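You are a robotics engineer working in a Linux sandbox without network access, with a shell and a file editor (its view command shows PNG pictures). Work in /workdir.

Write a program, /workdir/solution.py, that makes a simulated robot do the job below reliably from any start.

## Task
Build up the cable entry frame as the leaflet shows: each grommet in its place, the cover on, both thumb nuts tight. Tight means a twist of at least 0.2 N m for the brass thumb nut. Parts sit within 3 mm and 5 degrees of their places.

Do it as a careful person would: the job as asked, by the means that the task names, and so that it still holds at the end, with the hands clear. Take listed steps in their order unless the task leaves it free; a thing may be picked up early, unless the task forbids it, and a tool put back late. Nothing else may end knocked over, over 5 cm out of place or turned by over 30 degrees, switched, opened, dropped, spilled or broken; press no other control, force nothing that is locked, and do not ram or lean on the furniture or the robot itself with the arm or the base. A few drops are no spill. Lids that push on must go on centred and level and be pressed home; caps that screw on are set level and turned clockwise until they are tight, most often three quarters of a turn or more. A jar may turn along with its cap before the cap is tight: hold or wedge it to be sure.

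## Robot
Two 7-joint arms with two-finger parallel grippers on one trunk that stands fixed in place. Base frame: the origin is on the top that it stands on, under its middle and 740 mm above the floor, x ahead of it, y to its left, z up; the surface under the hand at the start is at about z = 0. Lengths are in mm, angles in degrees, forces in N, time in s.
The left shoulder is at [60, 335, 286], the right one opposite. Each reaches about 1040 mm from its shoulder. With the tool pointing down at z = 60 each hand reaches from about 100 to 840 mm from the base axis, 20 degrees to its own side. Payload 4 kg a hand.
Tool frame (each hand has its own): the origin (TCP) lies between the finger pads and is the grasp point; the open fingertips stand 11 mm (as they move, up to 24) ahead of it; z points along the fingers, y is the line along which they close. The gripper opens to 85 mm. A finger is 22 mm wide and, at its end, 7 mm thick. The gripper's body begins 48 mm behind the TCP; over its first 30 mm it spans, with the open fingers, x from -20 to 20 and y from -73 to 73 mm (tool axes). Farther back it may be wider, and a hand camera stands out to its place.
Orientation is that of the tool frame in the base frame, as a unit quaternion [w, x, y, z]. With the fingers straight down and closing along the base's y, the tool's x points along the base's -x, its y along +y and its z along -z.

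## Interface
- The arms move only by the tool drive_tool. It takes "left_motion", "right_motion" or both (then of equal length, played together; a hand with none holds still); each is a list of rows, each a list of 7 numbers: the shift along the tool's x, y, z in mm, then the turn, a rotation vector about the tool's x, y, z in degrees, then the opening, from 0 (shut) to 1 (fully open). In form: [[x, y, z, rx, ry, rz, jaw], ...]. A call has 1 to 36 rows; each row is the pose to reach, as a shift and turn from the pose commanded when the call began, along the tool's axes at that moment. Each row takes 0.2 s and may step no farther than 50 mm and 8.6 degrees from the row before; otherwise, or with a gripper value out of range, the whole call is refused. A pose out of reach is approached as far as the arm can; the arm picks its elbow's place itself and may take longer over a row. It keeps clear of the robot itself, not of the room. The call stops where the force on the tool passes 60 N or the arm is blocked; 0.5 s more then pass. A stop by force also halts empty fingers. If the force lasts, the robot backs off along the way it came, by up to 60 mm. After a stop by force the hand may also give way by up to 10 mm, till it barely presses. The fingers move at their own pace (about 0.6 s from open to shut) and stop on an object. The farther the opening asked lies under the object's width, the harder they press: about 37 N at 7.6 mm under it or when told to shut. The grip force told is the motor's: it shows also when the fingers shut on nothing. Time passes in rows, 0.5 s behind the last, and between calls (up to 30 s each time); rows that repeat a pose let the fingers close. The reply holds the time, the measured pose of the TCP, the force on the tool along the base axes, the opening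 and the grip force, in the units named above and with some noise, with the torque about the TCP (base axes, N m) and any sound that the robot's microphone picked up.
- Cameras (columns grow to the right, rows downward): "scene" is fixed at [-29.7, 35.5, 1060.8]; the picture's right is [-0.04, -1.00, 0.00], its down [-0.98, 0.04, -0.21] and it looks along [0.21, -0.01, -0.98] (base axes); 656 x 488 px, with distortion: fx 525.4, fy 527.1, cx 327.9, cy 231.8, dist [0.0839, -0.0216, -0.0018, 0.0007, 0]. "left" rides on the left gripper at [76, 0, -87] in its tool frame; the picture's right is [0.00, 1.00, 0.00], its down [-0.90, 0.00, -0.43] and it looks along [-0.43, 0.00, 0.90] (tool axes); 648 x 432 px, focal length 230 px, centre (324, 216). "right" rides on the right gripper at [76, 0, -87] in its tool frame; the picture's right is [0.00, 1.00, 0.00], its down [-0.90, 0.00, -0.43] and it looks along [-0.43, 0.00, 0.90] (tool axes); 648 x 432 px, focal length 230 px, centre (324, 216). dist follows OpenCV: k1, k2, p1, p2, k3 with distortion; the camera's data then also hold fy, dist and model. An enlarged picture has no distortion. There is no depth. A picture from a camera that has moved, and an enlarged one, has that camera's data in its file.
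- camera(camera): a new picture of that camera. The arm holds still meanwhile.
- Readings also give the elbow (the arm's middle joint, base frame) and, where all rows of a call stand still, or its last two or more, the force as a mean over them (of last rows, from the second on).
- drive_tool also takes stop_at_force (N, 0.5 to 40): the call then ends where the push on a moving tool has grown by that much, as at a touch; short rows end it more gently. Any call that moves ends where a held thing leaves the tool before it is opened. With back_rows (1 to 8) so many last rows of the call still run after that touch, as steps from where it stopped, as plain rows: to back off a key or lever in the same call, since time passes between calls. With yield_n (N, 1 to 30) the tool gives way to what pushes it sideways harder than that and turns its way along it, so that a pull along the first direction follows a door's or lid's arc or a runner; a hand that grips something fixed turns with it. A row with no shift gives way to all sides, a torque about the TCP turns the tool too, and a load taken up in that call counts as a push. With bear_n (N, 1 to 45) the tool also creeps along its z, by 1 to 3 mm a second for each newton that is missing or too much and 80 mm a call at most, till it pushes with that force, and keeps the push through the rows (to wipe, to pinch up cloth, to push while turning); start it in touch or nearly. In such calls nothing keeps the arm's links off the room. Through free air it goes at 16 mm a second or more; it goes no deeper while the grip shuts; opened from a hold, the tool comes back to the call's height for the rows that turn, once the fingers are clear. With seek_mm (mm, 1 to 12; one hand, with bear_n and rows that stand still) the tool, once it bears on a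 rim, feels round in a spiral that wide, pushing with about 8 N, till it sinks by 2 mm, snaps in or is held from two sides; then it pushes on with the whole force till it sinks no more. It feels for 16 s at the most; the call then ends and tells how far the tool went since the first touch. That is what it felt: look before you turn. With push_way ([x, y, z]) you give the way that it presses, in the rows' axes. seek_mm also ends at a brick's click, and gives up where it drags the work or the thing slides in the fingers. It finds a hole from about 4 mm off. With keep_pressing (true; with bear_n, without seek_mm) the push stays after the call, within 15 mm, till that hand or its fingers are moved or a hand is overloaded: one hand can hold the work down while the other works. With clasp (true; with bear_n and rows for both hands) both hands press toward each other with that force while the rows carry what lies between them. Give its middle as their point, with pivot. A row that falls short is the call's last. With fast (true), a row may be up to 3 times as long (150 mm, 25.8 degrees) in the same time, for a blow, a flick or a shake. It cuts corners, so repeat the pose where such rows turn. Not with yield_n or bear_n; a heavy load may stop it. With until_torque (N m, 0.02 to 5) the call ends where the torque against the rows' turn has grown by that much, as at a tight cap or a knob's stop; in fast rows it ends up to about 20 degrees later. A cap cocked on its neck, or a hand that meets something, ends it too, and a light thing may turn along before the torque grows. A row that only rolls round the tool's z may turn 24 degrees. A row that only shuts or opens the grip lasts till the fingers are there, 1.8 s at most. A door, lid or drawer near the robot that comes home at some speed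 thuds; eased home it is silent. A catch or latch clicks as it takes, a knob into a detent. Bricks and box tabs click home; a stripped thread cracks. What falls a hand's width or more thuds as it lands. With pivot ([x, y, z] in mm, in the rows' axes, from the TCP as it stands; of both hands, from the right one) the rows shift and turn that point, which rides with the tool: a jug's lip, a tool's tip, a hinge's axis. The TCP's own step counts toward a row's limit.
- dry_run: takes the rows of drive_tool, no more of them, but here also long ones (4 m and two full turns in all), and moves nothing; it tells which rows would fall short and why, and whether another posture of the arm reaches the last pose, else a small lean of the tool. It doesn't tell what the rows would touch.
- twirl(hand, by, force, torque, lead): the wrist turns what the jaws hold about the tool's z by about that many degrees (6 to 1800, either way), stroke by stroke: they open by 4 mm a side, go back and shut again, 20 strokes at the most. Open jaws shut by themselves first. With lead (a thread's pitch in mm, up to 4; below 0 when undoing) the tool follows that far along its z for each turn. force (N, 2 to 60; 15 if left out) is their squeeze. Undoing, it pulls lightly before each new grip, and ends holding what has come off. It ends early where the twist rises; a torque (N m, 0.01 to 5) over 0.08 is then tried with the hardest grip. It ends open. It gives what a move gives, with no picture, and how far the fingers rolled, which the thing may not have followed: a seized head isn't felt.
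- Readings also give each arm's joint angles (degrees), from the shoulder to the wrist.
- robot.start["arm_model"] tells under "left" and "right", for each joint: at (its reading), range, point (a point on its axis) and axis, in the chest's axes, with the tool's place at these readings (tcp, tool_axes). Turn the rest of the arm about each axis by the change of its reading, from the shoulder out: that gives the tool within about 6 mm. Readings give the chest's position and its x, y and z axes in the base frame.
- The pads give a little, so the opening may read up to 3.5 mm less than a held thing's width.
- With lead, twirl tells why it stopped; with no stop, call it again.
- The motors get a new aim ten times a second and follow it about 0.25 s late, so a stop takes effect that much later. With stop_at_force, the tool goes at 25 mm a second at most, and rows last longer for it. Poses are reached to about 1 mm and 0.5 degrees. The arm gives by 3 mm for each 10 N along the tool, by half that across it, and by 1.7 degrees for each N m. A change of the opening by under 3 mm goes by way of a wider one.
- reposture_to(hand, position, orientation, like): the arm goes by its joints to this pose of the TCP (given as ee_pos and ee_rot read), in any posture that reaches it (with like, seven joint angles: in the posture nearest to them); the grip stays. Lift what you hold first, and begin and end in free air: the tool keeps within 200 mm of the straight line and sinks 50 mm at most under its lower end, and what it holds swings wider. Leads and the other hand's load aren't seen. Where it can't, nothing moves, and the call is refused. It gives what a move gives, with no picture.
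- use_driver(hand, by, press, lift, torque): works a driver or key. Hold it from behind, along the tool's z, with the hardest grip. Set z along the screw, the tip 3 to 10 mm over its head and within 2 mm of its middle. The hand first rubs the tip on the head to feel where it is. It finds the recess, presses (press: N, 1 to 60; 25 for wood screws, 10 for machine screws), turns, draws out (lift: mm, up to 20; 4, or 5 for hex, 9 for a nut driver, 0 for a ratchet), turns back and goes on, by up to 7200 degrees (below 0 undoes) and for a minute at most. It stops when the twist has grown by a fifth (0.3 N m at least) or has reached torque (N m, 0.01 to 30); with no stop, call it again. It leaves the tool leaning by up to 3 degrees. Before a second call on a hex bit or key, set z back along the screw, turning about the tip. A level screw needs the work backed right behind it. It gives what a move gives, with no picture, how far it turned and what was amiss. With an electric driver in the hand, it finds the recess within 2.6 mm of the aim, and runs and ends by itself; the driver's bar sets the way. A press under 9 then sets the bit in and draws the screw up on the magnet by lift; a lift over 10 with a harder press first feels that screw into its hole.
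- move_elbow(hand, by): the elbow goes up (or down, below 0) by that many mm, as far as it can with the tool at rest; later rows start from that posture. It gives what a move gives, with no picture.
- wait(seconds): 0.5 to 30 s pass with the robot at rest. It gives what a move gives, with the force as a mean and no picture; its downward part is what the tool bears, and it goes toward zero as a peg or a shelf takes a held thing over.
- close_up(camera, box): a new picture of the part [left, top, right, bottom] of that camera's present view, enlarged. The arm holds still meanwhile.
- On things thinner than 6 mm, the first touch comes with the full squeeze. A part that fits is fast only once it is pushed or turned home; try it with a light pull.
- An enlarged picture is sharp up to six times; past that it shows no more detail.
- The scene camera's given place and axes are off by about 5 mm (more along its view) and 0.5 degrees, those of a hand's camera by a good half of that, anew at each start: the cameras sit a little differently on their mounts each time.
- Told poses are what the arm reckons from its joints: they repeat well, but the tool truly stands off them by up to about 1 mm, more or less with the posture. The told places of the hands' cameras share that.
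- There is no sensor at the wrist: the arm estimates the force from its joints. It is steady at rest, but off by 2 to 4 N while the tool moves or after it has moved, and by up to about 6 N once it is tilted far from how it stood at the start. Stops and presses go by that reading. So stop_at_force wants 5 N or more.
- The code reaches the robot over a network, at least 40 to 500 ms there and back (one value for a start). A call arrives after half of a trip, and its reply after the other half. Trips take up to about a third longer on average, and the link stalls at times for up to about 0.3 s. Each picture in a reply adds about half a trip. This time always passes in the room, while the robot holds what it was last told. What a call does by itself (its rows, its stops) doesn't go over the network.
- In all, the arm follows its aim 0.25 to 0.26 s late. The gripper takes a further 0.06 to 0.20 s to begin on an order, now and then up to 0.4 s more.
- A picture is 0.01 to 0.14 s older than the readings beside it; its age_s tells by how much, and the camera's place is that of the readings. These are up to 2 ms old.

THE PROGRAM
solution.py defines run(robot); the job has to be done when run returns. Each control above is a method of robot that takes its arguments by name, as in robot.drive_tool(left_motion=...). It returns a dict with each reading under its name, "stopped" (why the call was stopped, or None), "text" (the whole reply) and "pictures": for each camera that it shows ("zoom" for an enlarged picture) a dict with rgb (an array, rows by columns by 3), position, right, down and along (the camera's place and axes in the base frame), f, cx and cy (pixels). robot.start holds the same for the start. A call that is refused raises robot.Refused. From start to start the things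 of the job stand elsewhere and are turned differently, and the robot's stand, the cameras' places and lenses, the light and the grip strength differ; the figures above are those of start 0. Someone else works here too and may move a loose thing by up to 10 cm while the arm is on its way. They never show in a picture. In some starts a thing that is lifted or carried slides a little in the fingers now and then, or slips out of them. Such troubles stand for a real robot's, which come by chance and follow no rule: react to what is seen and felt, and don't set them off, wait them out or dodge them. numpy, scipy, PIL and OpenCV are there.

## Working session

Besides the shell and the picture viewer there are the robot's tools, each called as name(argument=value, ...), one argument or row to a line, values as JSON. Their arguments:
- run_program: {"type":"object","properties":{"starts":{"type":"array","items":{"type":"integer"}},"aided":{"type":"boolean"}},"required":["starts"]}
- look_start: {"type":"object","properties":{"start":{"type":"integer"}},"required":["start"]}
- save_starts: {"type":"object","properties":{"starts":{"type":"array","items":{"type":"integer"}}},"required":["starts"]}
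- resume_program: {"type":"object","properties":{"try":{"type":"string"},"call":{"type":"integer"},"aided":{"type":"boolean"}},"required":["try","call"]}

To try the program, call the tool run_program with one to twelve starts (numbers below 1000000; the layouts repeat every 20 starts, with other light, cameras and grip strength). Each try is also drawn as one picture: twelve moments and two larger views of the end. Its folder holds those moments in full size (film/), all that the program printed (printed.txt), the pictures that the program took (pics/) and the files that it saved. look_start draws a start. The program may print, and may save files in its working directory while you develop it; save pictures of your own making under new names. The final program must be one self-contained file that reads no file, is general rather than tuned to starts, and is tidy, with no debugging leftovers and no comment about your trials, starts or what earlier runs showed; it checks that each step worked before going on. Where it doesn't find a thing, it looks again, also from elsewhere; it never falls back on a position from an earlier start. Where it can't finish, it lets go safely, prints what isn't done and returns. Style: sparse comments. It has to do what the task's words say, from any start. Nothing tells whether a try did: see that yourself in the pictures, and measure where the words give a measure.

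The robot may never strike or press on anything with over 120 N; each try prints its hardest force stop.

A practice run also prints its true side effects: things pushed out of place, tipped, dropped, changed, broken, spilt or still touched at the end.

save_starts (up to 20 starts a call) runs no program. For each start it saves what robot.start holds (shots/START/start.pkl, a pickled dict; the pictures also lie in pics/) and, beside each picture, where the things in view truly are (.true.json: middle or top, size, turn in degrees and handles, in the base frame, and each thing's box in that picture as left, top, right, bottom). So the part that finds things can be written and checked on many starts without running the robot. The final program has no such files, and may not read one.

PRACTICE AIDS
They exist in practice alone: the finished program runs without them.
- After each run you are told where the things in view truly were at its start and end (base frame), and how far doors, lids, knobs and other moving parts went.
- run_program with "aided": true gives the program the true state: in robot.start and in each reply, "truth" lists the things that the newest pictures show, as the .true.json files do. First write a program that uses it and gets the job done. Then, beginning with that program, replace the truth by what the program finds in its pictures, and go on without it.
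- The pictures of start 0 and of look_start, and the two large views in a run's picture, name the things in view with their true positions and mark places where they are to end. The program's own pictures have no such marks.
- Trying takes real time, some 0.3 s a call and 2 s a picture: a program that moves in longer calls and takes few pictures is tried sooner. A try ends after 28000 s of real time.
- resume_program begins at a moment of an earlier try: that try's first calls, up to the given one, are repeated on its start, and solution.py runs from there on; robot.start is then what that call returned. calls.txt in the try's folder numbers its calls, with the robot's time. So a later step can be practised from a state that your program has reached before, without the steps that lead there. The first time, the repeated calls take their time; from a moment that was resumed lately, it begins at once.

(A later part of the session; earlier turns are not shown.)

```bash
cd /workdir; cat src/35_find* src/40_arm*
```

```text
# ---------------------------------------------------------------- finding things on the bench

CORNER, SPAN = np.array([-60.0, -740.0]), (840, 1480)


def from_above(view, image, z, step):
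    """A picture laid on the level z, with columns along x and rows along y, and what of it is seen."""
    lens = np.array([[view.f, 0, view.centre[0]], [0, view.f, view.centre[1]], [0, 0, 1]])
    level = np.array([[step, 0, CORNER[0]], [0, step, CORNER[1]], [0, 0, z], [0, 0, 1]])
    warp = dict(M=lens @ inv(view.camera)[:3] @ level, dsize=tuple(s // step for s in SPAN),
                flags=cv2.INTER_LINEAR | cv2.WARP_INVERSE_MAP)
    seen = cv2.warpPerspective(np.ones(image.shape[:2], np.uint8), **warp)
    return cv2.warpPerspective(image, borderMode=cv2.BORDER_REPLICATE, **warp), cv2.erode(seen, np.ones((5, 5))) > 0


def cells_of(mask):
    """The places of the marked cells in a map of 2 mm cells."""
    return CORNER + 2 * np.argwhere(mask)[:, ::-1]


def edge_field(views, z):
    """The edges on the level z, as the cosine and sine of their doubled direction."""
    total, count = 0, 0
    for view in views:
        tone, seen = from_above(view, view.tone, z, 1)
        dx, dy = (cv2.Sobel(tone, cv2.CV_32F, *d, scale=0.125) for d in ((1, 0), (0, 1)))
        doubled = np.dstack([(dy * dy - dx * dx).sum(axis=2), -2 * (dx * dy).sum(axis=2)])
        size = np.sqrt(norm(doubled))
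        floor = 1.5 * np.median(size[seen])
        total += unit(doubled) * (seen * np.maximum(size - floor, 0) / (size + floor + 0.02))[..., None]
        count += seen
    field = cv2.GaussianBlur((total / np.maximum(count, 1)[..., None]).astype(np.float32), (0, 0), 1.3)
    return cv2.split(field[::2, ::2])


def rectangle(length, width):
    corners = np.array([(-1, -1), (1, -1), (1, 1), (-1, 1)]) * (length / 2, width / 2)
    return [(a, b, 1) for a, b in zip(corners, np.roll(corners, -1, axis=0))]


def match_lines(field, lines, yaws, count):
    """The poses on the bench at which the lines (ends, weight) lie best on edges."""
    size = int(max(norm(np.array(line[:2])).max() for line in lines) / 2) + 2
    best, which = np.zeros_like(field[0]), np.zeros_like(field[0])
    for yaw in yaws:
        kernel = np.zeros((2, 2 * size + 1, 2 * size + 1), np.float32)
        for *ends, weight in lines:
            a, b = ends @ at(yaw=yaw)[:2, :2].T
            cells = np.round(np.linspace(a, b, int(2 * norm(b - a))) / 2).astype(int) + size
            doubled = 2 * np.arctan2(*(b - a)[::-1])
            for part, value in zip(kernel, (np.cos(doubled), np.sin(doubled))):
                np.add.at(part, (cells[:, 1], cells[:, 0]), weight * value)
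        score = sum(cv2.filter2D(f, -1, k, borderType=cv2.BORDER_CONSTANT) for f, k in zip(field, kernel))
        which[score > best] = yaw
        best = np.maximum(best, score)
    peak = (best == ndimage.maximum_filter(best, 15)) & (best > 0)
    return [at(x, y, 0, yaw) for x, y, yaw in np.c_[cells_of(peak), which[peak]][np.argsort(-best[peak])[:count]]]


def spots(view):
    """Places where something of a part's size stands out from all that lies round it."""
    rgb, seen = from_above(view, cv2.GaussianBlur(view.rgb, (0, 0), 1.2), 12, 2)
    tone = np.log(cv2.medianBlur(rgb, 5).astype(np.float32) + 25)
    steps = [np.round([13 * np.cos(a), 13 * np.sin(a)]).astype(int) for a in np.arange(16) * np.pi / 8]
    unlike = np.sort([norm(np.roll(tone, s, (0, 1)) - tone) for s in steps], axis=0)[2:5].mean(axis=0)
    score = cv2.GaussianBlur(np.minimum(unlike, 0.3), (0, 0), 3.5) * cv2.erode(seen.astype(np.uint8), np.ones((9, 9)))
    while score.max() > 0.19:
        cell = cv2.minMaxLoc(score)[3]
        cv2.circle(score, cell, 9, 0, -1)
        yield np.r_[CORNER + 2 * np.array(cell), 12]


def hue(tone):
    return tone[..., :2] - tone[..., 1:]


def bench_tone(view):
    """The bench is the bluest large area of a wide picture, and the measure for all colours."""
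    tone = view.tone[4::8, 4::8].reshape(-1, 3)
    blueness = -hue(tone).max(axis=1)
    alike = blueness > np.percentile(blueness, 85)
    for _ in range(3):
        alike = norm(hue(tone) - np.median(hue(tone[alike]), axis=0)) < 0.06
    return np.median(tone[alike], axis=0)


def bare_bench(views):
    """A map in 2 mm cells of where the pictures show the bench's own top."""
    votes = 0
    for view in views:
        tone, seen = from_above(view, cv2.GaussianBlur(view.tone, (0, 0), 1.5) - bench_tone(view), 0, 2)
        votes += seen * np.where((norm(hue(tone)) < 0.08) & (tone.mean(axis=2) > -0.6), 1.1, -1)
    labels, _ = ndimage.label(ndimage.binary_opening(ndimage.binary_closing(votes > 0), iterations=2))
    sizes = np.bincount(labels.ravel())
    return (labels > 0) & (sizes[labels] > 0.1 * sizes[1:].max(initial=0))


def resting(shape, turn):
    """The height of a shape's middle when it lies on a level in this orientation."""
    return -(shape.corners @ turn[2, :3]).min()


def kind_of(view, part):
    """A part's kind by its shape and the colour of its top, or None if they do not agree."""
    square = grid(7, 7, step=1.5)
    top = part.place + square + resting(part.shape, part.pose) * UP
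    if part.shape is GROMMET and abs(part.pose[2, 1]) > 0.7:
        face = grid(10, 0, 9)
        top = apply(part.pose, face[norm(face) > 9.5] + (0, 10 * np.sign(part.pose[2, 1]), 0))
    tones = sample(view.tone, view.project(top)) - bench_tone(view)
    tone = np.median(tones, axis=0)
    tint, light = hue(tone) - NEUTRAL, tone.mean()
    if part.shape is COVER:
        return "cover" if light > 0.15 and view.free(top).all() else None
    # Glare takes the colour out of brass, but leaves the nut's hole dark.
    glare = part.shape is NUT and light > 0.15 and tones[norm(square) < 2.3].mean(axis=1).min() < light - 0.8
    for kind, full in TINTS.items():
        share = tint @ full / np.dot(full, full)
        if (kind == "nut") == (part.shape is NUT) and norm(tint - share * np.array(full)) < 0.09 + 0.12 * share:
            if share > 0.5 or glare:
                return kind
    if part.shape is GROMMET and norm(tint) < 0.06:
        return "grey" if light > -0.22 else "black"
    return None


def floor_under(spot, things, most=16):
    """The height, up to most, of what stands on the bench at a spot."""
    levels = np.c_[np.tile(spot[:2], (most, 1)), np.arange(most) + 0.5]
    inside = np.any([t.shape.distance(apply(inv(t.pose), levels)) < 0 for t in things], axis=0)
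    return int(np.flatnonzero(inside).max(initial=-1)) + 1


def recognise(view, shape, spot, floor, screens, leans=(0,)):
    """The (support, thing) of this shape that best explains what lies near a spot of the picture."""
    uv, found = view.project(spot), []
    near = view.screens(screens, spot[None], 30 + norm(shape.high))
    grain = max(0.7, 1.6 * norm(spot - view.camera[:3, 3]) / view.f)
    tilts = [at(yaw=way) @ pose(turn=(lean, 0, 0)) @ at(yaw=-way)
             for lean in leans for way in range(0, 360 if lean else 1, 45)]
    for k, (turn, period) in enumerate(RESTS[shape]):
        turns = [tilt @ at(yaw=yaw) @ turn for tilt in tilts
                 for yaw in np.arange(0, period or 1, min(15, 300 / norm(shape.high)))]
        poses = [pose(view.on_level(uv, floor + resting(shape, T))) @ T for T in turns]
        for T in search(view, shape, poses, grid(15, 15, step=1.25 * grain), grain, near, len(leans) + (k == 0)):
            support, thing = refine([view], shape, T, (3, 3, 2, 4, 4, 8), near)
            sunk = max(0, floor - 2 - thing.corners[:, 2].min())
            found.append((support - 0.1 * (k > 0) - 0.1 * sunk, thing))
    return best_of(found)


def in_hand(view, part):
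    """The (support, thing) of a held part, which may have slid and turned between the pads."""
    turns = [pose(part.place, a * view.tool[:3, 1]) @ pose(-part.place) @ part.pose for a in range(-30, 31, 5)]
    starts = search(view, part.shape, turns, grid(12, 0, 12, 0.8) @ view.tool[:3, :3].T, 0.7, [view.hand()])
    return best_of(refine([view], part.shape, T, (2, 1, 2, 1.5, 3, 1.5), axes=view.tool) for T in [part.pose, *starts])


def find_large(views, shape, guesses, spread, screens=()):
    """The guessed poses, fitted to the pictures, as (support, thing) pairs."""
    for T in guesses:
        shown = np.array([v.inside(v.project(apply(T, shape.skin))) for v in views])
        if shown.any(axis=0).mean() > 0.4:
            showing = [v for v, points in zip(views, shown) if points.mean() > 0.15]
            yield refine(showing, shape, T, spread, screens, (5, 3, 2, 1.2, 0.8))


def distinct(found, least, apart):
    """The things with enough support, best first, without those that were found twice."""
    things = []
    for support, thing in sorted(found, key=lambda f: -f[0]):
        if support > least and all(norm(thing.place - other.place) > apart for other in things):
            things.append(thing)
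    return things


def find_frame(views, field):
    guesses = match_lines(field, rectangle(228, 68), range(-180, 0, 3), 4)
    return distinct(find_large(views, FRAME, guesses, (3, 3, 1, 0.3, 0.3, 3)), 0.55, 0)[:1]


def find_leaflet(views, far):
    lines = [(np.array([a, -96.5]), np.array([b, -96.5]), weight)
             for a, b, weight in ((-210, 210, 1), (-270, -214, -2), (214, 270, -2))]
    guesses = [T @ at(x) for T in match_lines(edge_field(views, 3), lines, range(-150, -30), 4) for x in (-7, 0, 7)]
    found = find_large(views, LEAFLET, [T for T in guesses if T[0, 3] < far - 40], (6, 6, 1, 0.3, 0.3, 2))
    return distinct(found, 0.45, 0)[:1]


def find_trays(views, field, screens):
    guesses = match_lines(field, rectangle(168, 138), range(0, 180, 3), 3)
    return distinct(find_large(views, TRAY, guesses, (3, 3, 0.5, 0.3, 0.3, 3), screens), 0.45, 120)[:2]


def find_covers(views, field, things):
    guesses = [at(z=floor_under(T[:3, 3], things) + resting(COVER, turn)) @ T @ at(y=aside) @ turn
               for k, T in enumerate(match_lines(field, rectangle(170, 20), range(0, 180, 3), 7))
               for aside in ((0, -4, 4) if k < 3 else (0,)) for turn, _ in RESTS[COVER]]
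    screens = [t for t in things if t.shape is not TRAY]
    found = [(support - 0.05 * (tilt_of(cover.pose) > 45), Thing(COVER, cover.pose, "cover", support))
             for support, cover in find_large(views, COVER, guesses, (3, 3, 2, 2, 2, 3), screens)
             if all(t.gap(cover) > -2.5 for t in screens) and any(kind_of(view, cover) for view in views)]
    return distinct(found, 0.42, 30)


def find_parts(views, bench, things):
    """The grommets and nuts that lie on the bench, the surest first."""
    rim = cv2.convexHull(cells_of(bench).astype(np.float32))
    screens = [t for t in things if t.shape is not TRAY]
    found = []
    for view in views:
        for spot in spots(view):
            if cv2.pointPolygonTest(rim, tuple(spot[:2]), True) < 0 or not view.free(spot[None], screens)[0]:
                continue
            for shape in (GROMMET, NUT):
                support, part = recognise(view, shape, spot, floor_under(spot, things), screens)
                if part and all(t.gap(part) > -3.5 for t in things):
                    part.kind, part.support = kind_of(view, part), support
                    found += [(support, part)] if part.kind else []
    return distinct(found, 0.42, 18)


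def over_seat(view, seat, things):
    """The (support, thing) of a part that stands in line with its seat, at any height."""
    rises = np.outer(np.arange(-2, 50, 0.5), UP)
    starts = [seat.pose, *search(view, seat.shape, [seat.pose], rises, 0.6, view.screens(things, seat.corners, 50))]
    return best_of(refine([view], seat.shape, T, (0.4, 0.4, 2, 0.7, 0.7, 0.3), things, (1.2, 0.7, 0.5)) for T in starts)


def on_top(view, frame, shape, things):
    """Guesses at where a part of this shape lies cocked in the frame or across it."""
    yaws, leans = STRAY_TURNS[shape]
    turns = [frame.pose @ at(yaw=yaw) @ pose(turn=(0, lean, 0)) @ rest
             for yaw in yaws for lean in leans for rest, _ in RESTS[shape]]
    for x in PITCH * np.arange(-3, 4):
        places = apply(frame.pose, grid(13, 1.5, 36, 1.5) * (1, 3, 1) + (x, 0, 78))
        clear = np.min([t.shape.distance(apply(inv(t.pose), places)) for t in things], axis=0) - shape.high.min()
        places = places[(clear > -2) & (clear < (22 if shape is COVER else 8))]
        if len(places):
            middle = places.mean(axis=0)
            poses = [pose(middle - frame.place) @ T for T in turns]
            yield from search(view, shape, poses, places - middle, 0.9, view.screens(things, places), 4)


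def find_strays(view, frame, seats, kinds, things):
    """The parts of these kinds, and no more than so many, that have fallen into the frame or onto it."""
    shapes = {seat.shape for seat in seats if seat.kind in kinds}
    found = [over_seat(view, seat, things) for seat in seats if seat.shape in shapes]
    for shape in shapes:
        for T in on_top(view, frame, shape, things):
            support, part = refine([view], shape, T, (2, 1.5, 2, 6, 6, 6), things, axes=frame.pose)
            aside = abs(apply(inv(frame.pose), part.place)[1])
            found += [(support - 0.13 - 0.015 * aside, part)] * all(t.gap(part) > -3.5 for t in things)
    for _, part in found:
        part.kind = kind_of(view, part)
    return [part for kind, count in kinds.items()
            for part in distinct([f for f in found if f[1].kind == kind], 0.55, 18)[:count]]


def read_drawing(view, leaflet):
    """The colours in the drawing of the finished frame, by rows from the bottom and from the mark on."""
    def tones(points):
        return sample(view.tone, view.project(apply(leaflet.pose @ SHEET, points)))

    around = tones(DRAWN_CELLS.mean(axis=0) + grid(75, 50, step=2))
    paper = np.median(around[around.sum(axis=1) > np.percentile(around.sum(axis=1), 65)], axis=0)
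    cells = tones(np.r_[DRAWN_CELLS, [DRAWN_MARK]][:, None] + grid(14, 14, step=1)[:, None, None] + grid(6, 6, step=2))
    unlike = np.stack([np.minimum(norm(cells - paper - ink), 0.5).mean(axis=2) for ink in INKS.values()], axis=2)
    choice = np.c_[unlike[:, :-1, :-1].argmin(axis=2), np.full(len(unlike), len(INKS) - 1)]
    left = np.take_along_axis(unlike, choice[..., None], axis=2)[..., 0]
    best = left.sum(axis=1).argmin()
    names = [list(INKS)[k] for k in choice[best, :-1]]
    return [names[:5], names[5:]] if left[best].max() < 0.33 else None


def shows_mark(view, frame):
    mark, plain = (np.median(sample(view.tone, view.project(apply(frame.pose, grid(3, 0, 3) + (x, -10, 44.5)))), axis=0)
                   for x in (-STUD_X, STUD_X))
    return hue(mark - plain).sum() > 0.3

# ---------------------------------------------------------------- arms

DOWN = pose(turn=(0, 180, 0))
NUT_START = 125.0
MOUNT = pose((76.3, 0, -86.8), (0, -25.47, 0)) @ at(yaw=90)


class Trouble(Exception):
    pass


def hand_pose(position, yaw):
    """Fingers down; at yaw 0 the camera is on the side of the trunk."""
    return at(*position, yaw) @ DOWN


def heading(T):
    """The share of a tool's orientation that is a turn about the vertical."""
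    return np.degrees(np.arctan2(-T[1, 0] - T[0, 1], T[1, 1] - T[0, 0]))


def lean_of(T):
    return turn_of(at(yaw=-heading(T)) @ T @ DOWN)


class Arm:
    def __init__(self, robot, name):
        self.robot, self.name = robot, name
        self.side = 1 if name == "left" else -1
        joint = robot.start["arm_model"][name]["point"]
        self.shoulder = np.add(robot.start["chest position"], [*joint[0][:2], joint[1][2]])
        self.mount = MOUNT
        self.read(robot.start)
        self.aim, self.jaw = self.tool, self.opening
        self.home, self.home_joints = at(z=50) @ self.tool, self.joints

    def read(self, reply):
        w, *xyz = reply[self.name + "_ee_rot"]
        self.tool = pose(reply[self.name + "_ee_pos"], Rotation.from_quat([*xyz, w]).as_rotvec(degrees=True))
        self.opening = reply[self.name + "_opening"]
        self.joints = np.array(reply[self.name + "_joint angles"])
        self.stopped = reply["stopped"]

    def easy_yaw(self, position):
        """The yaw at which the wrist stands in the middle of its range."""
        x, y = np.subtract(position[:2], self.shoulder[:2])
        return np.degrees(np.arctan2(y, x)) + self.side * 168

    def wrist(self, T):
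        """Where the wrist stands from the shoulder at a tool pose."""
        return T[:3, 3] - 310 * T[:3, 2] - self.shoulder

    def bend(self, T):
        """How far the wrist bends down at a tool pose, with the elbow up."""
        wrist = self.wrist(T)
        span = np.clip(norm(wrist), 110, 734)
        forearm = np.arccos((span ** 2 + 314 ** 2 - 421 ** 2) / (628 * span)) - np.arcsin(unit(wrist)[2])
        return np.degrees(np.arctan2(-T[2, 2], T[:2, 2] @ unit(wrist[:2])) - forearm)

    def wind(self, T):
        return wrap(heading(T) - self.easy_yaw(T[:3, 3]))

    def path(self, goals, step=45.0, start=None):
        """Poses through the goals, with a halt at each, turning the way that the wrist allows."""
        poses, here = [], self.aim if start is None else start
        yaw = heading(here)
        middle = self.easy_yaw(here[:3, 3]) - self.side * self.joints[6]
        yaw = middle + wrap(yaw - middle)
        for goal in goals:
            near = yaw + wrap(heading(goal) - yaw)
            far = self.easy_yaw(goal[:3, 3]) + self.wind(goal)
            end = near if abs(near - yaw) < 15 else far
            a, b = np.r_[here[:3, 3], yaw, lean_of(here)], np.r_[goal[:3, 3], end, lean_of(goal)]
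            n = int(max(1, np.ceil(norm((b - a)[:3]) / step), np.ceil((abs(b - a)[3] + norm((b - a)[4:])) / 8)))
            leg = [at(*v[:4]) @ pose(turn=v[4:]) @ DOWN for v in np.linspace(a, b, n + 1)[1:]]
            poses += leg + leg[-1:] * (n > 1 and goal is not goals[-1])
            here, yaw = goal, end
        return poses

    def reaches(self, goals):
        poses = self.path(goals)
        rows = self.rows(poses, self.jaw)[::-(len(poses) // 30 + 1)][::-1]
        try:
            reply = self.robot.dry_run(**{self.name + "_motion": rows})
        except self.robot.Refused:
            return False
        return not any("fall short" in key for key in reply)

    def rows(self, poses, jaw):
        rows, before = [], np.zeros(3)
        for T in poses:
            step = inv(self.aim) @ T
            turn = turn_of(step)
            turn = min((turn + k * 360 * unit(turn) for k in (0, -1, 1)), key=lambda t: norm(t - before))
            rows.append([float(v) for v in (*step[:3, 3], *turn, np.clip(jaw / 85, 0, 1))])
            before = turn
        return rows

    def after(self, reply, goal):
        """Takes in the reply to a move; tells whether the tool got to its goal."""
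        self.read(reply)
        off = inv(goal) @ self.tool
        error = max(norm(off[:3, 3]), 2 * norm(turn_of(off)))
        self.aim = self.tool if self.stopped or error > 2 else goal @ pose(0.4 * off[:3, 3], 0.4 * turn_of(off))
        return not self.stopped and error < 6

    def follow(self, poses, **options):
        for part in np.array_split(np.array(poses), -(-len(poses) // 22)):
            reply = self.robot.drive_tool(**{self.name + "_motion": self.rows(part, self.jaw)}, **options)
            if not self.after(reply, part[-1]):
                return False
        return True

    def go(self, *goals, jaw=None, step=45.0, **options):
        self.jaw = self.jaw if jaw is None else jaw
        poses = self.path(goals or [self.aim], step)
        return self.follow(poses + poses[-1:], **options)

    def settle(self, goal, within):
        """Moves to a pose and takes out what the joints' friction leaves of the error."""
        there = self.go(goal, step=30)
        for _ in range(4):
            off = inv(goal) @ self.tool
            if not there or (norm(off[:2, 3]) < within and norm(turn_of(off)) < within):
                break
            self.aim = self.tool
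            there = self.go(goal)
        return there

    def roll(self, angle, start, **options):
        """Turns the tool about its own z from a pose close by."""
        turns = np.linspace(0, angle, int(abs(angle) / 24) + 2)
        return self.follow([start @ at(yaw=turn) for turn in turns], **options)

    def resists(self, torque):
        """Whether what lies between the fingers stands up to a slow twist with the hardest grip."""
        self.read(self.robot.twirl(hand=self.name, by=24, force=60, torque=torque))
        self.aim, self.jaw = self.tool, self.opening
        return any(sign in (self.stopped or "") for sign in ("twist at the wrist rose", "turns too hard"))

    def flipped(self):
        return self.joints[5] * self.home_joints[5] < 0

    def unwind(self):
        """Takes an arm that has wound itself up back to a posture like its first; tells whether it did."""
        if not self.flipped() and abs(self.joints[5]) < 114 and np.abs(self.joints - self.home_joints)[:6].max() < 100:
            return False
        *xyz, w = Rotation.from_matrix(self.home[:3, :3]).as_quat().tolist()
        goal = dict(position=self.home[:3, 3].tolist(), orientation=[w, *xyz], like=self.home_joints.tolist())
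        top = at(z=self.home[2, 3] - self.aim[2, 3]) @ self.aim
        for start in (top, hand_pose(top[:3, 3], heading(top)), hand_pose(self.home[:3, 3], heading(top))):
            self.go(start, step=30)
            if self.tool[2, 3] > 280:
                with suppress(self.robot.Refused):
                    return self.after(self.robot.reposture_to(hand=self.name, **goal), self.home)
        return False

    def check(self, done):
        if not done:
            raise Trouble(f"the {self.name} hand stopped: {self.stopped or 'it fell short of its goal'}")

    def look(self, points=None, margin=10.0, most=6.0):
        """A picture, enlarged on these points if any are given."""
        if points is None:
            picture = self.robot.camera(camera=self.name)["pictures"][self.name]
        else:
            whole = self.robot.start["pictures"][self.name]
            size = np.array(whole["rgb"].shape[1::-1])
            local = apply(inv(self.tool @ self.mount), points)
            uv = [whole["cx"], whole["cy"]] + whole["f"] * local[:, :2] / np.maximum(local[:, 2:], 20)
            edge = margin * whole["f"] / max(20, local[:, 2].min())
            low, high = np.maximum(uv.min(axis=0) - edge, 0), np.minimum(uv.max(axis=0) + edge, size)
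            span = np.ceil(np.clip(((high - low) / size).max(), 1 / most, 1) * 216) / 216 * size
            corner = np.round(np.clip((low + high - span) / 2, 0, size - span))
            window = [int(round(v)) for v in (*corner, *(corner + span))]
            picture = self.robot.close_up(camera=self.name, box=window)["pictures"]["zoom"]
        axes = Rotation.from_matrix(np.c_[picture["right"], picture["down"], picture["along"]]).as_matrix()
        tool = self.tool.copy()
        tool[:3, :3] = axes @ MOUNT[:3, :3].T
        return View(picture, tool, self.mount, self.opening)
```

```bash
cd /workdir; cat src/50_plan*
```

```text
# ---------------------------------------------------------------- planning grasps and ways

HOVER = 45.0
MARGINS = {LEAFLET: 8.0, WALL: 8.0, ARM_BASE: 12.0, TRUNK: 16.0}


@dataclass(eq=False)
class Grasp:
    arm: Arm
    tool: np.ndarray
    width: float
    jaw: float
    direct: bool = False
    pull: np.ndarray = None


def closing_lines(part):
    """The (direction, width, way down, fit to go into the frame) of the ways to close on a part."""
    axes = part.pose[:3, :3].T
    if part.shape is NUT and abs(axes[2, 2]) > 0.7:
        return [(unit(np.cross(axes[2], at(yaw=yaw)[:3, 0])), 25.0, -axes[2] * np.sign(axes[2, 2]), axes[2, 2] > 0)
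                for yaw in range(0, 360, 15)]
    if part.shape is NUT:
        across = unit(np.cross(axes[2], UP))
        return [(s * across, 25.0, -unit(np.cross(across, axes[2])), False) for s in (-1, 1)]
    top = np.abs(axes[:, 2]).argmax()
    return [(s * axes[k], 2 * part.shape.high[k], -axes[top] * np.sign(axes[top, 2]), (k, top) == (1, 2))
            for k in range(3) if k != top and part.shape.high[k] < 20 for s in (-1, 1)]


def grips(part):
    """The (cost, tool pose, width, opening on the way in, direct) of all grips on a part."""
    middle = apply(part.pose, (0, 0, 2.5 * (part.shape is NUT)))
    low = max(0, 10 - middle[2] + part.corners[:, 2].min())
    for y, width, down, fits in closing_lines(part):
        for pitch in (0, 15, -15, 30, -30, 45, -45, 60, -60):
            z = Rotation.from_rotvec(pitch * y, degrees=True).apply(down)
            x = np.cross(y, z)
            # A leaning pad meets a low part with its lower corner.
            centre = middle + 1.5 * low * x[2] * x
            for (depth, shallow), (play, tight), aside in itertools.product(
                    ((5, 0), (2.5, 0.6), (0, 2), (-2, 4)), ((14, 0), (9, 1), (5, 3)),
                    (0, -20, 20, -40, 40, -60, 60) if part.shape is COVER else (0,)):
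                T = np.eye(4)
                T[:3] = np.c_[x, y, z, centre + aside * part.pose[:3, 0] - (tip_depth(width) - depth) * z]
                cost = shallow + tight + abs(pitch) / 10 + abs(aside) / 10
                yield cost, T, width, width + play, fits and not pitch and not aside


def upward_lines(part, tool):
    """The directions of a part that should point up when it is next set down."""
    if part.shape is NUT:
        across = unit(np.cross(UP, part.pose[:3, :3].T @ tool[:3, 1]))
        return [across, -across] if part.pose[2, 2] < -0.7 else [UP]
    if part.shape is COVER and tilt_of(part.pose) > 45:
        return [unit(part.pose[2, :3] + s * 1.1 * UP) for s in (-1, 1)]
    return [UP, -UP]


def raised(part, line):
    """The part's orientation after the least turn that makes this direction of it point up."""
    now = part.pose[:3, :3] @ line
    angle = np.degrees(np.arccos(np.clip(now[2], -1, 1)))
    return pose(turn=angle * unit(np.cross(now, UP))) @ pose(-part.place) @ part.pose


def topples(T):
    return 20 < tilt_of(T) < 70


def lowest_point(tool, opening):
    corners = apply(tool, hand_shape(round(opening)).corners)
    return corners[corners[:, 2] < corners[:, 2].min() + 0.3].mean(axis=0)


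def hidden(part, tool, things):
    """Whether the hand's camera fails to see a part from above a grasp."""
    eye = (at(z=HOVER) @ tool @ MOUNT)[:3, 3]
    return any(t.hides(eye, part.place[None])[0] for t in things)


def lifted(arm, tool, height):
    """A tool pose raised to a height, or as far as the arm can take it."""
    higher = (at(z=rise) @ tool for rise in np.arange(height - tool[2, 3], 0, -10))
    return next((T for T in higher if norm(arm.wrist(T)) < 715 and arm.bend(T) < 110), tool)


class Scene:
    """What is known to stand on the bench, and the grasps and ways that it leaves free."""

    def __init__(self, arms):
        self.arms = arms
        self.body = [Thing(TRUNK, pose())] + [Thing(ARM_BASE, at(*arm.shoulder[:2])) for arm in arms]
        self.frame = self.leaflet = self.bench = None
        self.furniture, self.loose, self.fitted, self.failed = [], [], [], []

    def on_frame(self, seat):
        return seat.to(self.frame.pose @ seat.pose)

    def things(self, but=None):
        built = [self.frame, *map(self.on_frame, self.fitted)] if self.frame else []
        return [t for t in (*self.body, *self.furniture, *built, *self.loose) if t is not but]

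    def room(self, tool, opening, things, load=None, most=10.0):
        """How far the hand, and a load posed in its frame, keep from the things."""
        movers = [Thing(hand_shape(round(opening)), tool), Thing(LENS, tool)]
        if min(m.corners[:, 2].min() for m in movers) < 1.5:
            return -1.0
        for mover in movers + ([load.to(tool @ load.pose)] if load else []):
            for thing in things:
                margin = MARGINS.get(thing.shape, 0.0)
                most = min(most, thing.gap(mover, most + margin) - margin)
                if most < 0:
                    return most
        return most

    def strain(self, arm, tool):
        """A cost for how near a pose takes an arm to its limits, or to where it has failed."""
        span, wind, bend = norm(arm.wrist(tool)), abs(arm.wind(tool)), arm.bend(tool)
        if not 245 < span < 730 or wind > 155 or bend > 102 or tool[2, 2] > -0.45:
            return np.inf
        again = sum(a is arm and norm((T - tool)[:3, 3]) < 12 and angle_between(T, tool) < 12
                    for a, T in self.failed)
        return (max(0, 290 - span, span - 620) + max(0, wind - 100)) / 15 + max(0, 12 - bend, bend - 90) / 3 + 15 * again

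    def seatings(self, arm, load, seat, opening):
        """The tool poses that put a load into its seat, the easiest first."""
        target = self.on_frame(seat).pose
        flip = pose(turn=(0, 180, 0)) if load.pose[2, 2] > 0 and load.shape is not NUT else pose()
        tools = [target @ at(yaw=yaw) @ flip @ inv(load.pose) for yaw in range(0, 360, 10 if load.shape is NUT else 180)]
        tools = [T for T in tools if np.isfinite(self.strain(arm, T))]
        tools.sort(key=lambda T: abs(arm.wind(T) - NUT_START * (load.shape is NUT)) + 10 * self.strain(arm, T))
        return [T for T in tools[:2] if tilt_of(T) < 12 and self.room(T, opening, self.body + self.furniture, most=1) > 0]

    def grasp(self, part, seat, active, direct, near=False, most=np.inf, things=None):
        """The best (cost, grasp) on a part, if under most; one that is not direct needs a place to set it down."""
        things = [t for t in things or self.things(but=part) if t.gap(part, 330) < 330]
        options = []
        for cost, tool, width, jaw, fits in grips(part):
            if (fits or not direct) and cost < most:
                cost += 0 if direct or self.rights(part, tool) else 25
                for arm in self.arms:
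                    change = angle_between(arm.aim, tool) if arm is active else 200
                    extra = min(change, 20) / 3 + change / 100 if near else change / 100
                    options.append((cost + extra + self.strain(arm, tool), Grasp(arm, tool, width, jaw, direct)))
        best, rooms = (most, None), {}
        for cost, g in sorted(options, key=lambda o: o[0]):
            if cost >= best[0]:
                break
            if id(g.tool) not in rooms:
                rooms[id(g.tool)] = min(self.room(g.tool, opening, things) for opening in (g.jaw, g.width))
            cost += max(0, 7 - rooms[id(g.tool)]) ** 2 / 5
            if rooms[id(g.tool)] > 1 and cost < best[0]:
                cost += 5 * hidden(part, g.tool, things)
                if direct:
                    tools = self.seatings(g.arm, part.to(inv(g.tool) @ part.pose), seat, g.width)
                    cost += min((self.strain(g.arm, T) for T in tools), default=np.inf) / 2
                best = min(best, (cost, g), key=lambda b: b[0])
        return best

    def drag(self, part, seat):
        """The best (cost, grasp) by which shut fingertips on a part's top can pull it to where it can be taken."""
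        things, best = self.things(but=part), (np.inf, None)
        top = part.place + resting(part.shape, part.pose) * UP
        bench = ndimage.binary_fill_holes(self.bench).astype(np.uint8)
        for length, way in itertools.product((30, 55, 90), range(0, 360, 30)):
            pull = length * at(yaw=way)[:3, 0]
            stops = [pose(share * pull) for share in np.linspace(0, 1, 5)]
            moved = [part.to(at(z=2) @ stop @ part.pose) for stop in stops[1:]]
            if min(t.gap(m) for t in things for m in moved) < -1.5:
                continue
            found = (best[0], None)
            for arm, (lean, out), yaw in itertools.product(self.arms, ((0, 0), (0, 5), (0, 10), (15, 4), (30, 4)),
                                                           range(0, 360, 90)):
                tool = at(yaw=way) @ pose(turn=(0, lean, 0)) @ at(yaw=yaw) @ DOWN
                tool[:3, 3] = top + out * unit(pull) - lowest_point(tool, 0)
                cost = 60 + (length + lean + out) / 10 + max(self.strain(arm, stop @ tool) for stop in stops)
                cost += 5 * (cost < found[0] and hidden(part, tool, things))
                if cost < found[0] and all(self.room(stop @ tool, 0, things) > 1.5 for stop in stops):
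                    found = cost, Grasp(arm, tool, 0, 0, pull=pull)
            if found[1] and sample(bench, ((top + pull + 20 * unit(pull))[:2] - CORNER) / 2):
                best = found if self.grasp(moved[-1], seat, None, False, things=things, most=33)[1] else best
        return best

    @staticmethod
    def rights(part, tool):
        """The orientations to which this grip can turn the part on its way to standing upright."""
        turns = [raised(part, line) for line in upward_lines(part, tool)]
        return [T for T in turns if (T @ inv(part.pose) @ tool)[2, 2] < -0.6]

    def set_downs(self, arm, load, seat):
        """Tool poses that put a load on a free part of the bench from where it can be taken again."""
        part = load.to(arm.tool @ load.pose)
        turns = self.rights(part, arm.tool) or [pose(-part.place) @ part.pose]
        free = 2 * ndimage.distance_transform_edt(self.bench).astype(np.float32)
        cells = np.argwhere(free[::12, ::12] > 28) * 12
        places = CORNER + 2 * cells[:, ::-1]
        costs = (norm(places - part.place[:2]) + norm(places - self.frame.place[:2])) / 8
        costs += np.maximum(0, 190 - places[:, 0]) / 2 - np.minimum(free[tuple(cells.T)], 55)
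        things, awkward = self.things(), []
        for place in places[np.argsort(costs)[:120]]:
            options = [at(*place, resting(part.shape, turn), yaw) @ turn for turn in turns for yaw in range(0, 360, 20)]
            options = [T for T in options if self.strain(arm, T @ inv(load.pose)) < 3
                       and sample(free, (part.to(T).corners[:, :2] - CORNER) / 2).min() > 12]
            options.sort(key=lambda T: self.strain(arm, T @ inv(load.pose)) + angle_between(part.pose, T) / 100)
            for T in options[:5]:
                tool, upright = T @ inv(load.pose), tilt_of(T) < 20 and (T[2, 2] > 0 or part.shape is not NUT)
                tool[2, 3] += np.clip(3 - lowest_point(tool, arm.opening + 9)[2], 0, 10)
                if min(t.gap(part.to(T)) for t in things) > 20 and self.room(tool, arm.opening + 9, things) >= 10:
                    if topples(T) or len(awkward) > 60 or self.grasp(part.to(T), seat, arm, upright, most=14 - 8 * upright)[1]:
                        yield tool
                        break
                    awkward.append(tool)
        yield from awkward

    def ways(self, arm, goal, opening, load):
        """Lists of poses that lead up, across and down to a goal, the best first."""
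        here, things, rated = arm.aim, self.things(), []
        low = max(here[2, 3], goal[2, 3])
        middle = (here[:3, 3] + goal[:3, 3]) / 2
        for height, detour in itertools.product([low] + [z for z in (100, 150, 200, 260, 330) if z > low + 10],
                                                (None, 330, 260, 400)):
            ends = [lifted(arm, T, height) for T in (here, goal)]
            if detour:
                winds = [arm.wind(T) for T in ends]
                via = np.r_[detour, middle[1], height]
                ends.insert(1, hand_pose(via, arm.easy_yaw(via) + np.mean(winds)))
            length = 2 * height + sum(norm((a - b)[:3, 3]) for a, b in zip(ends, ends[1:])) + 60 * bool(detour)
            rated.append((length, ends))
        queue = [(length, k, False, ends) for k, (length, ends) in enumerate(rated)]
        heapq.heapify(queue)
        while queue:
            cost, k, checked, ends = heapq.heappop(queue)
            if checked:
                yield ends + [goal]
                continue
            room = 20.0
            for T in arm.path(ends[1:], 20, start=ends[0]):
                room = self.room(T, opening, things, load, room) if room > 0.5 else room
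            if room > 0.5:
                heapq.heappush(queue, (cost + (20 - room) ** 2 * 2, k, True, ends))
```

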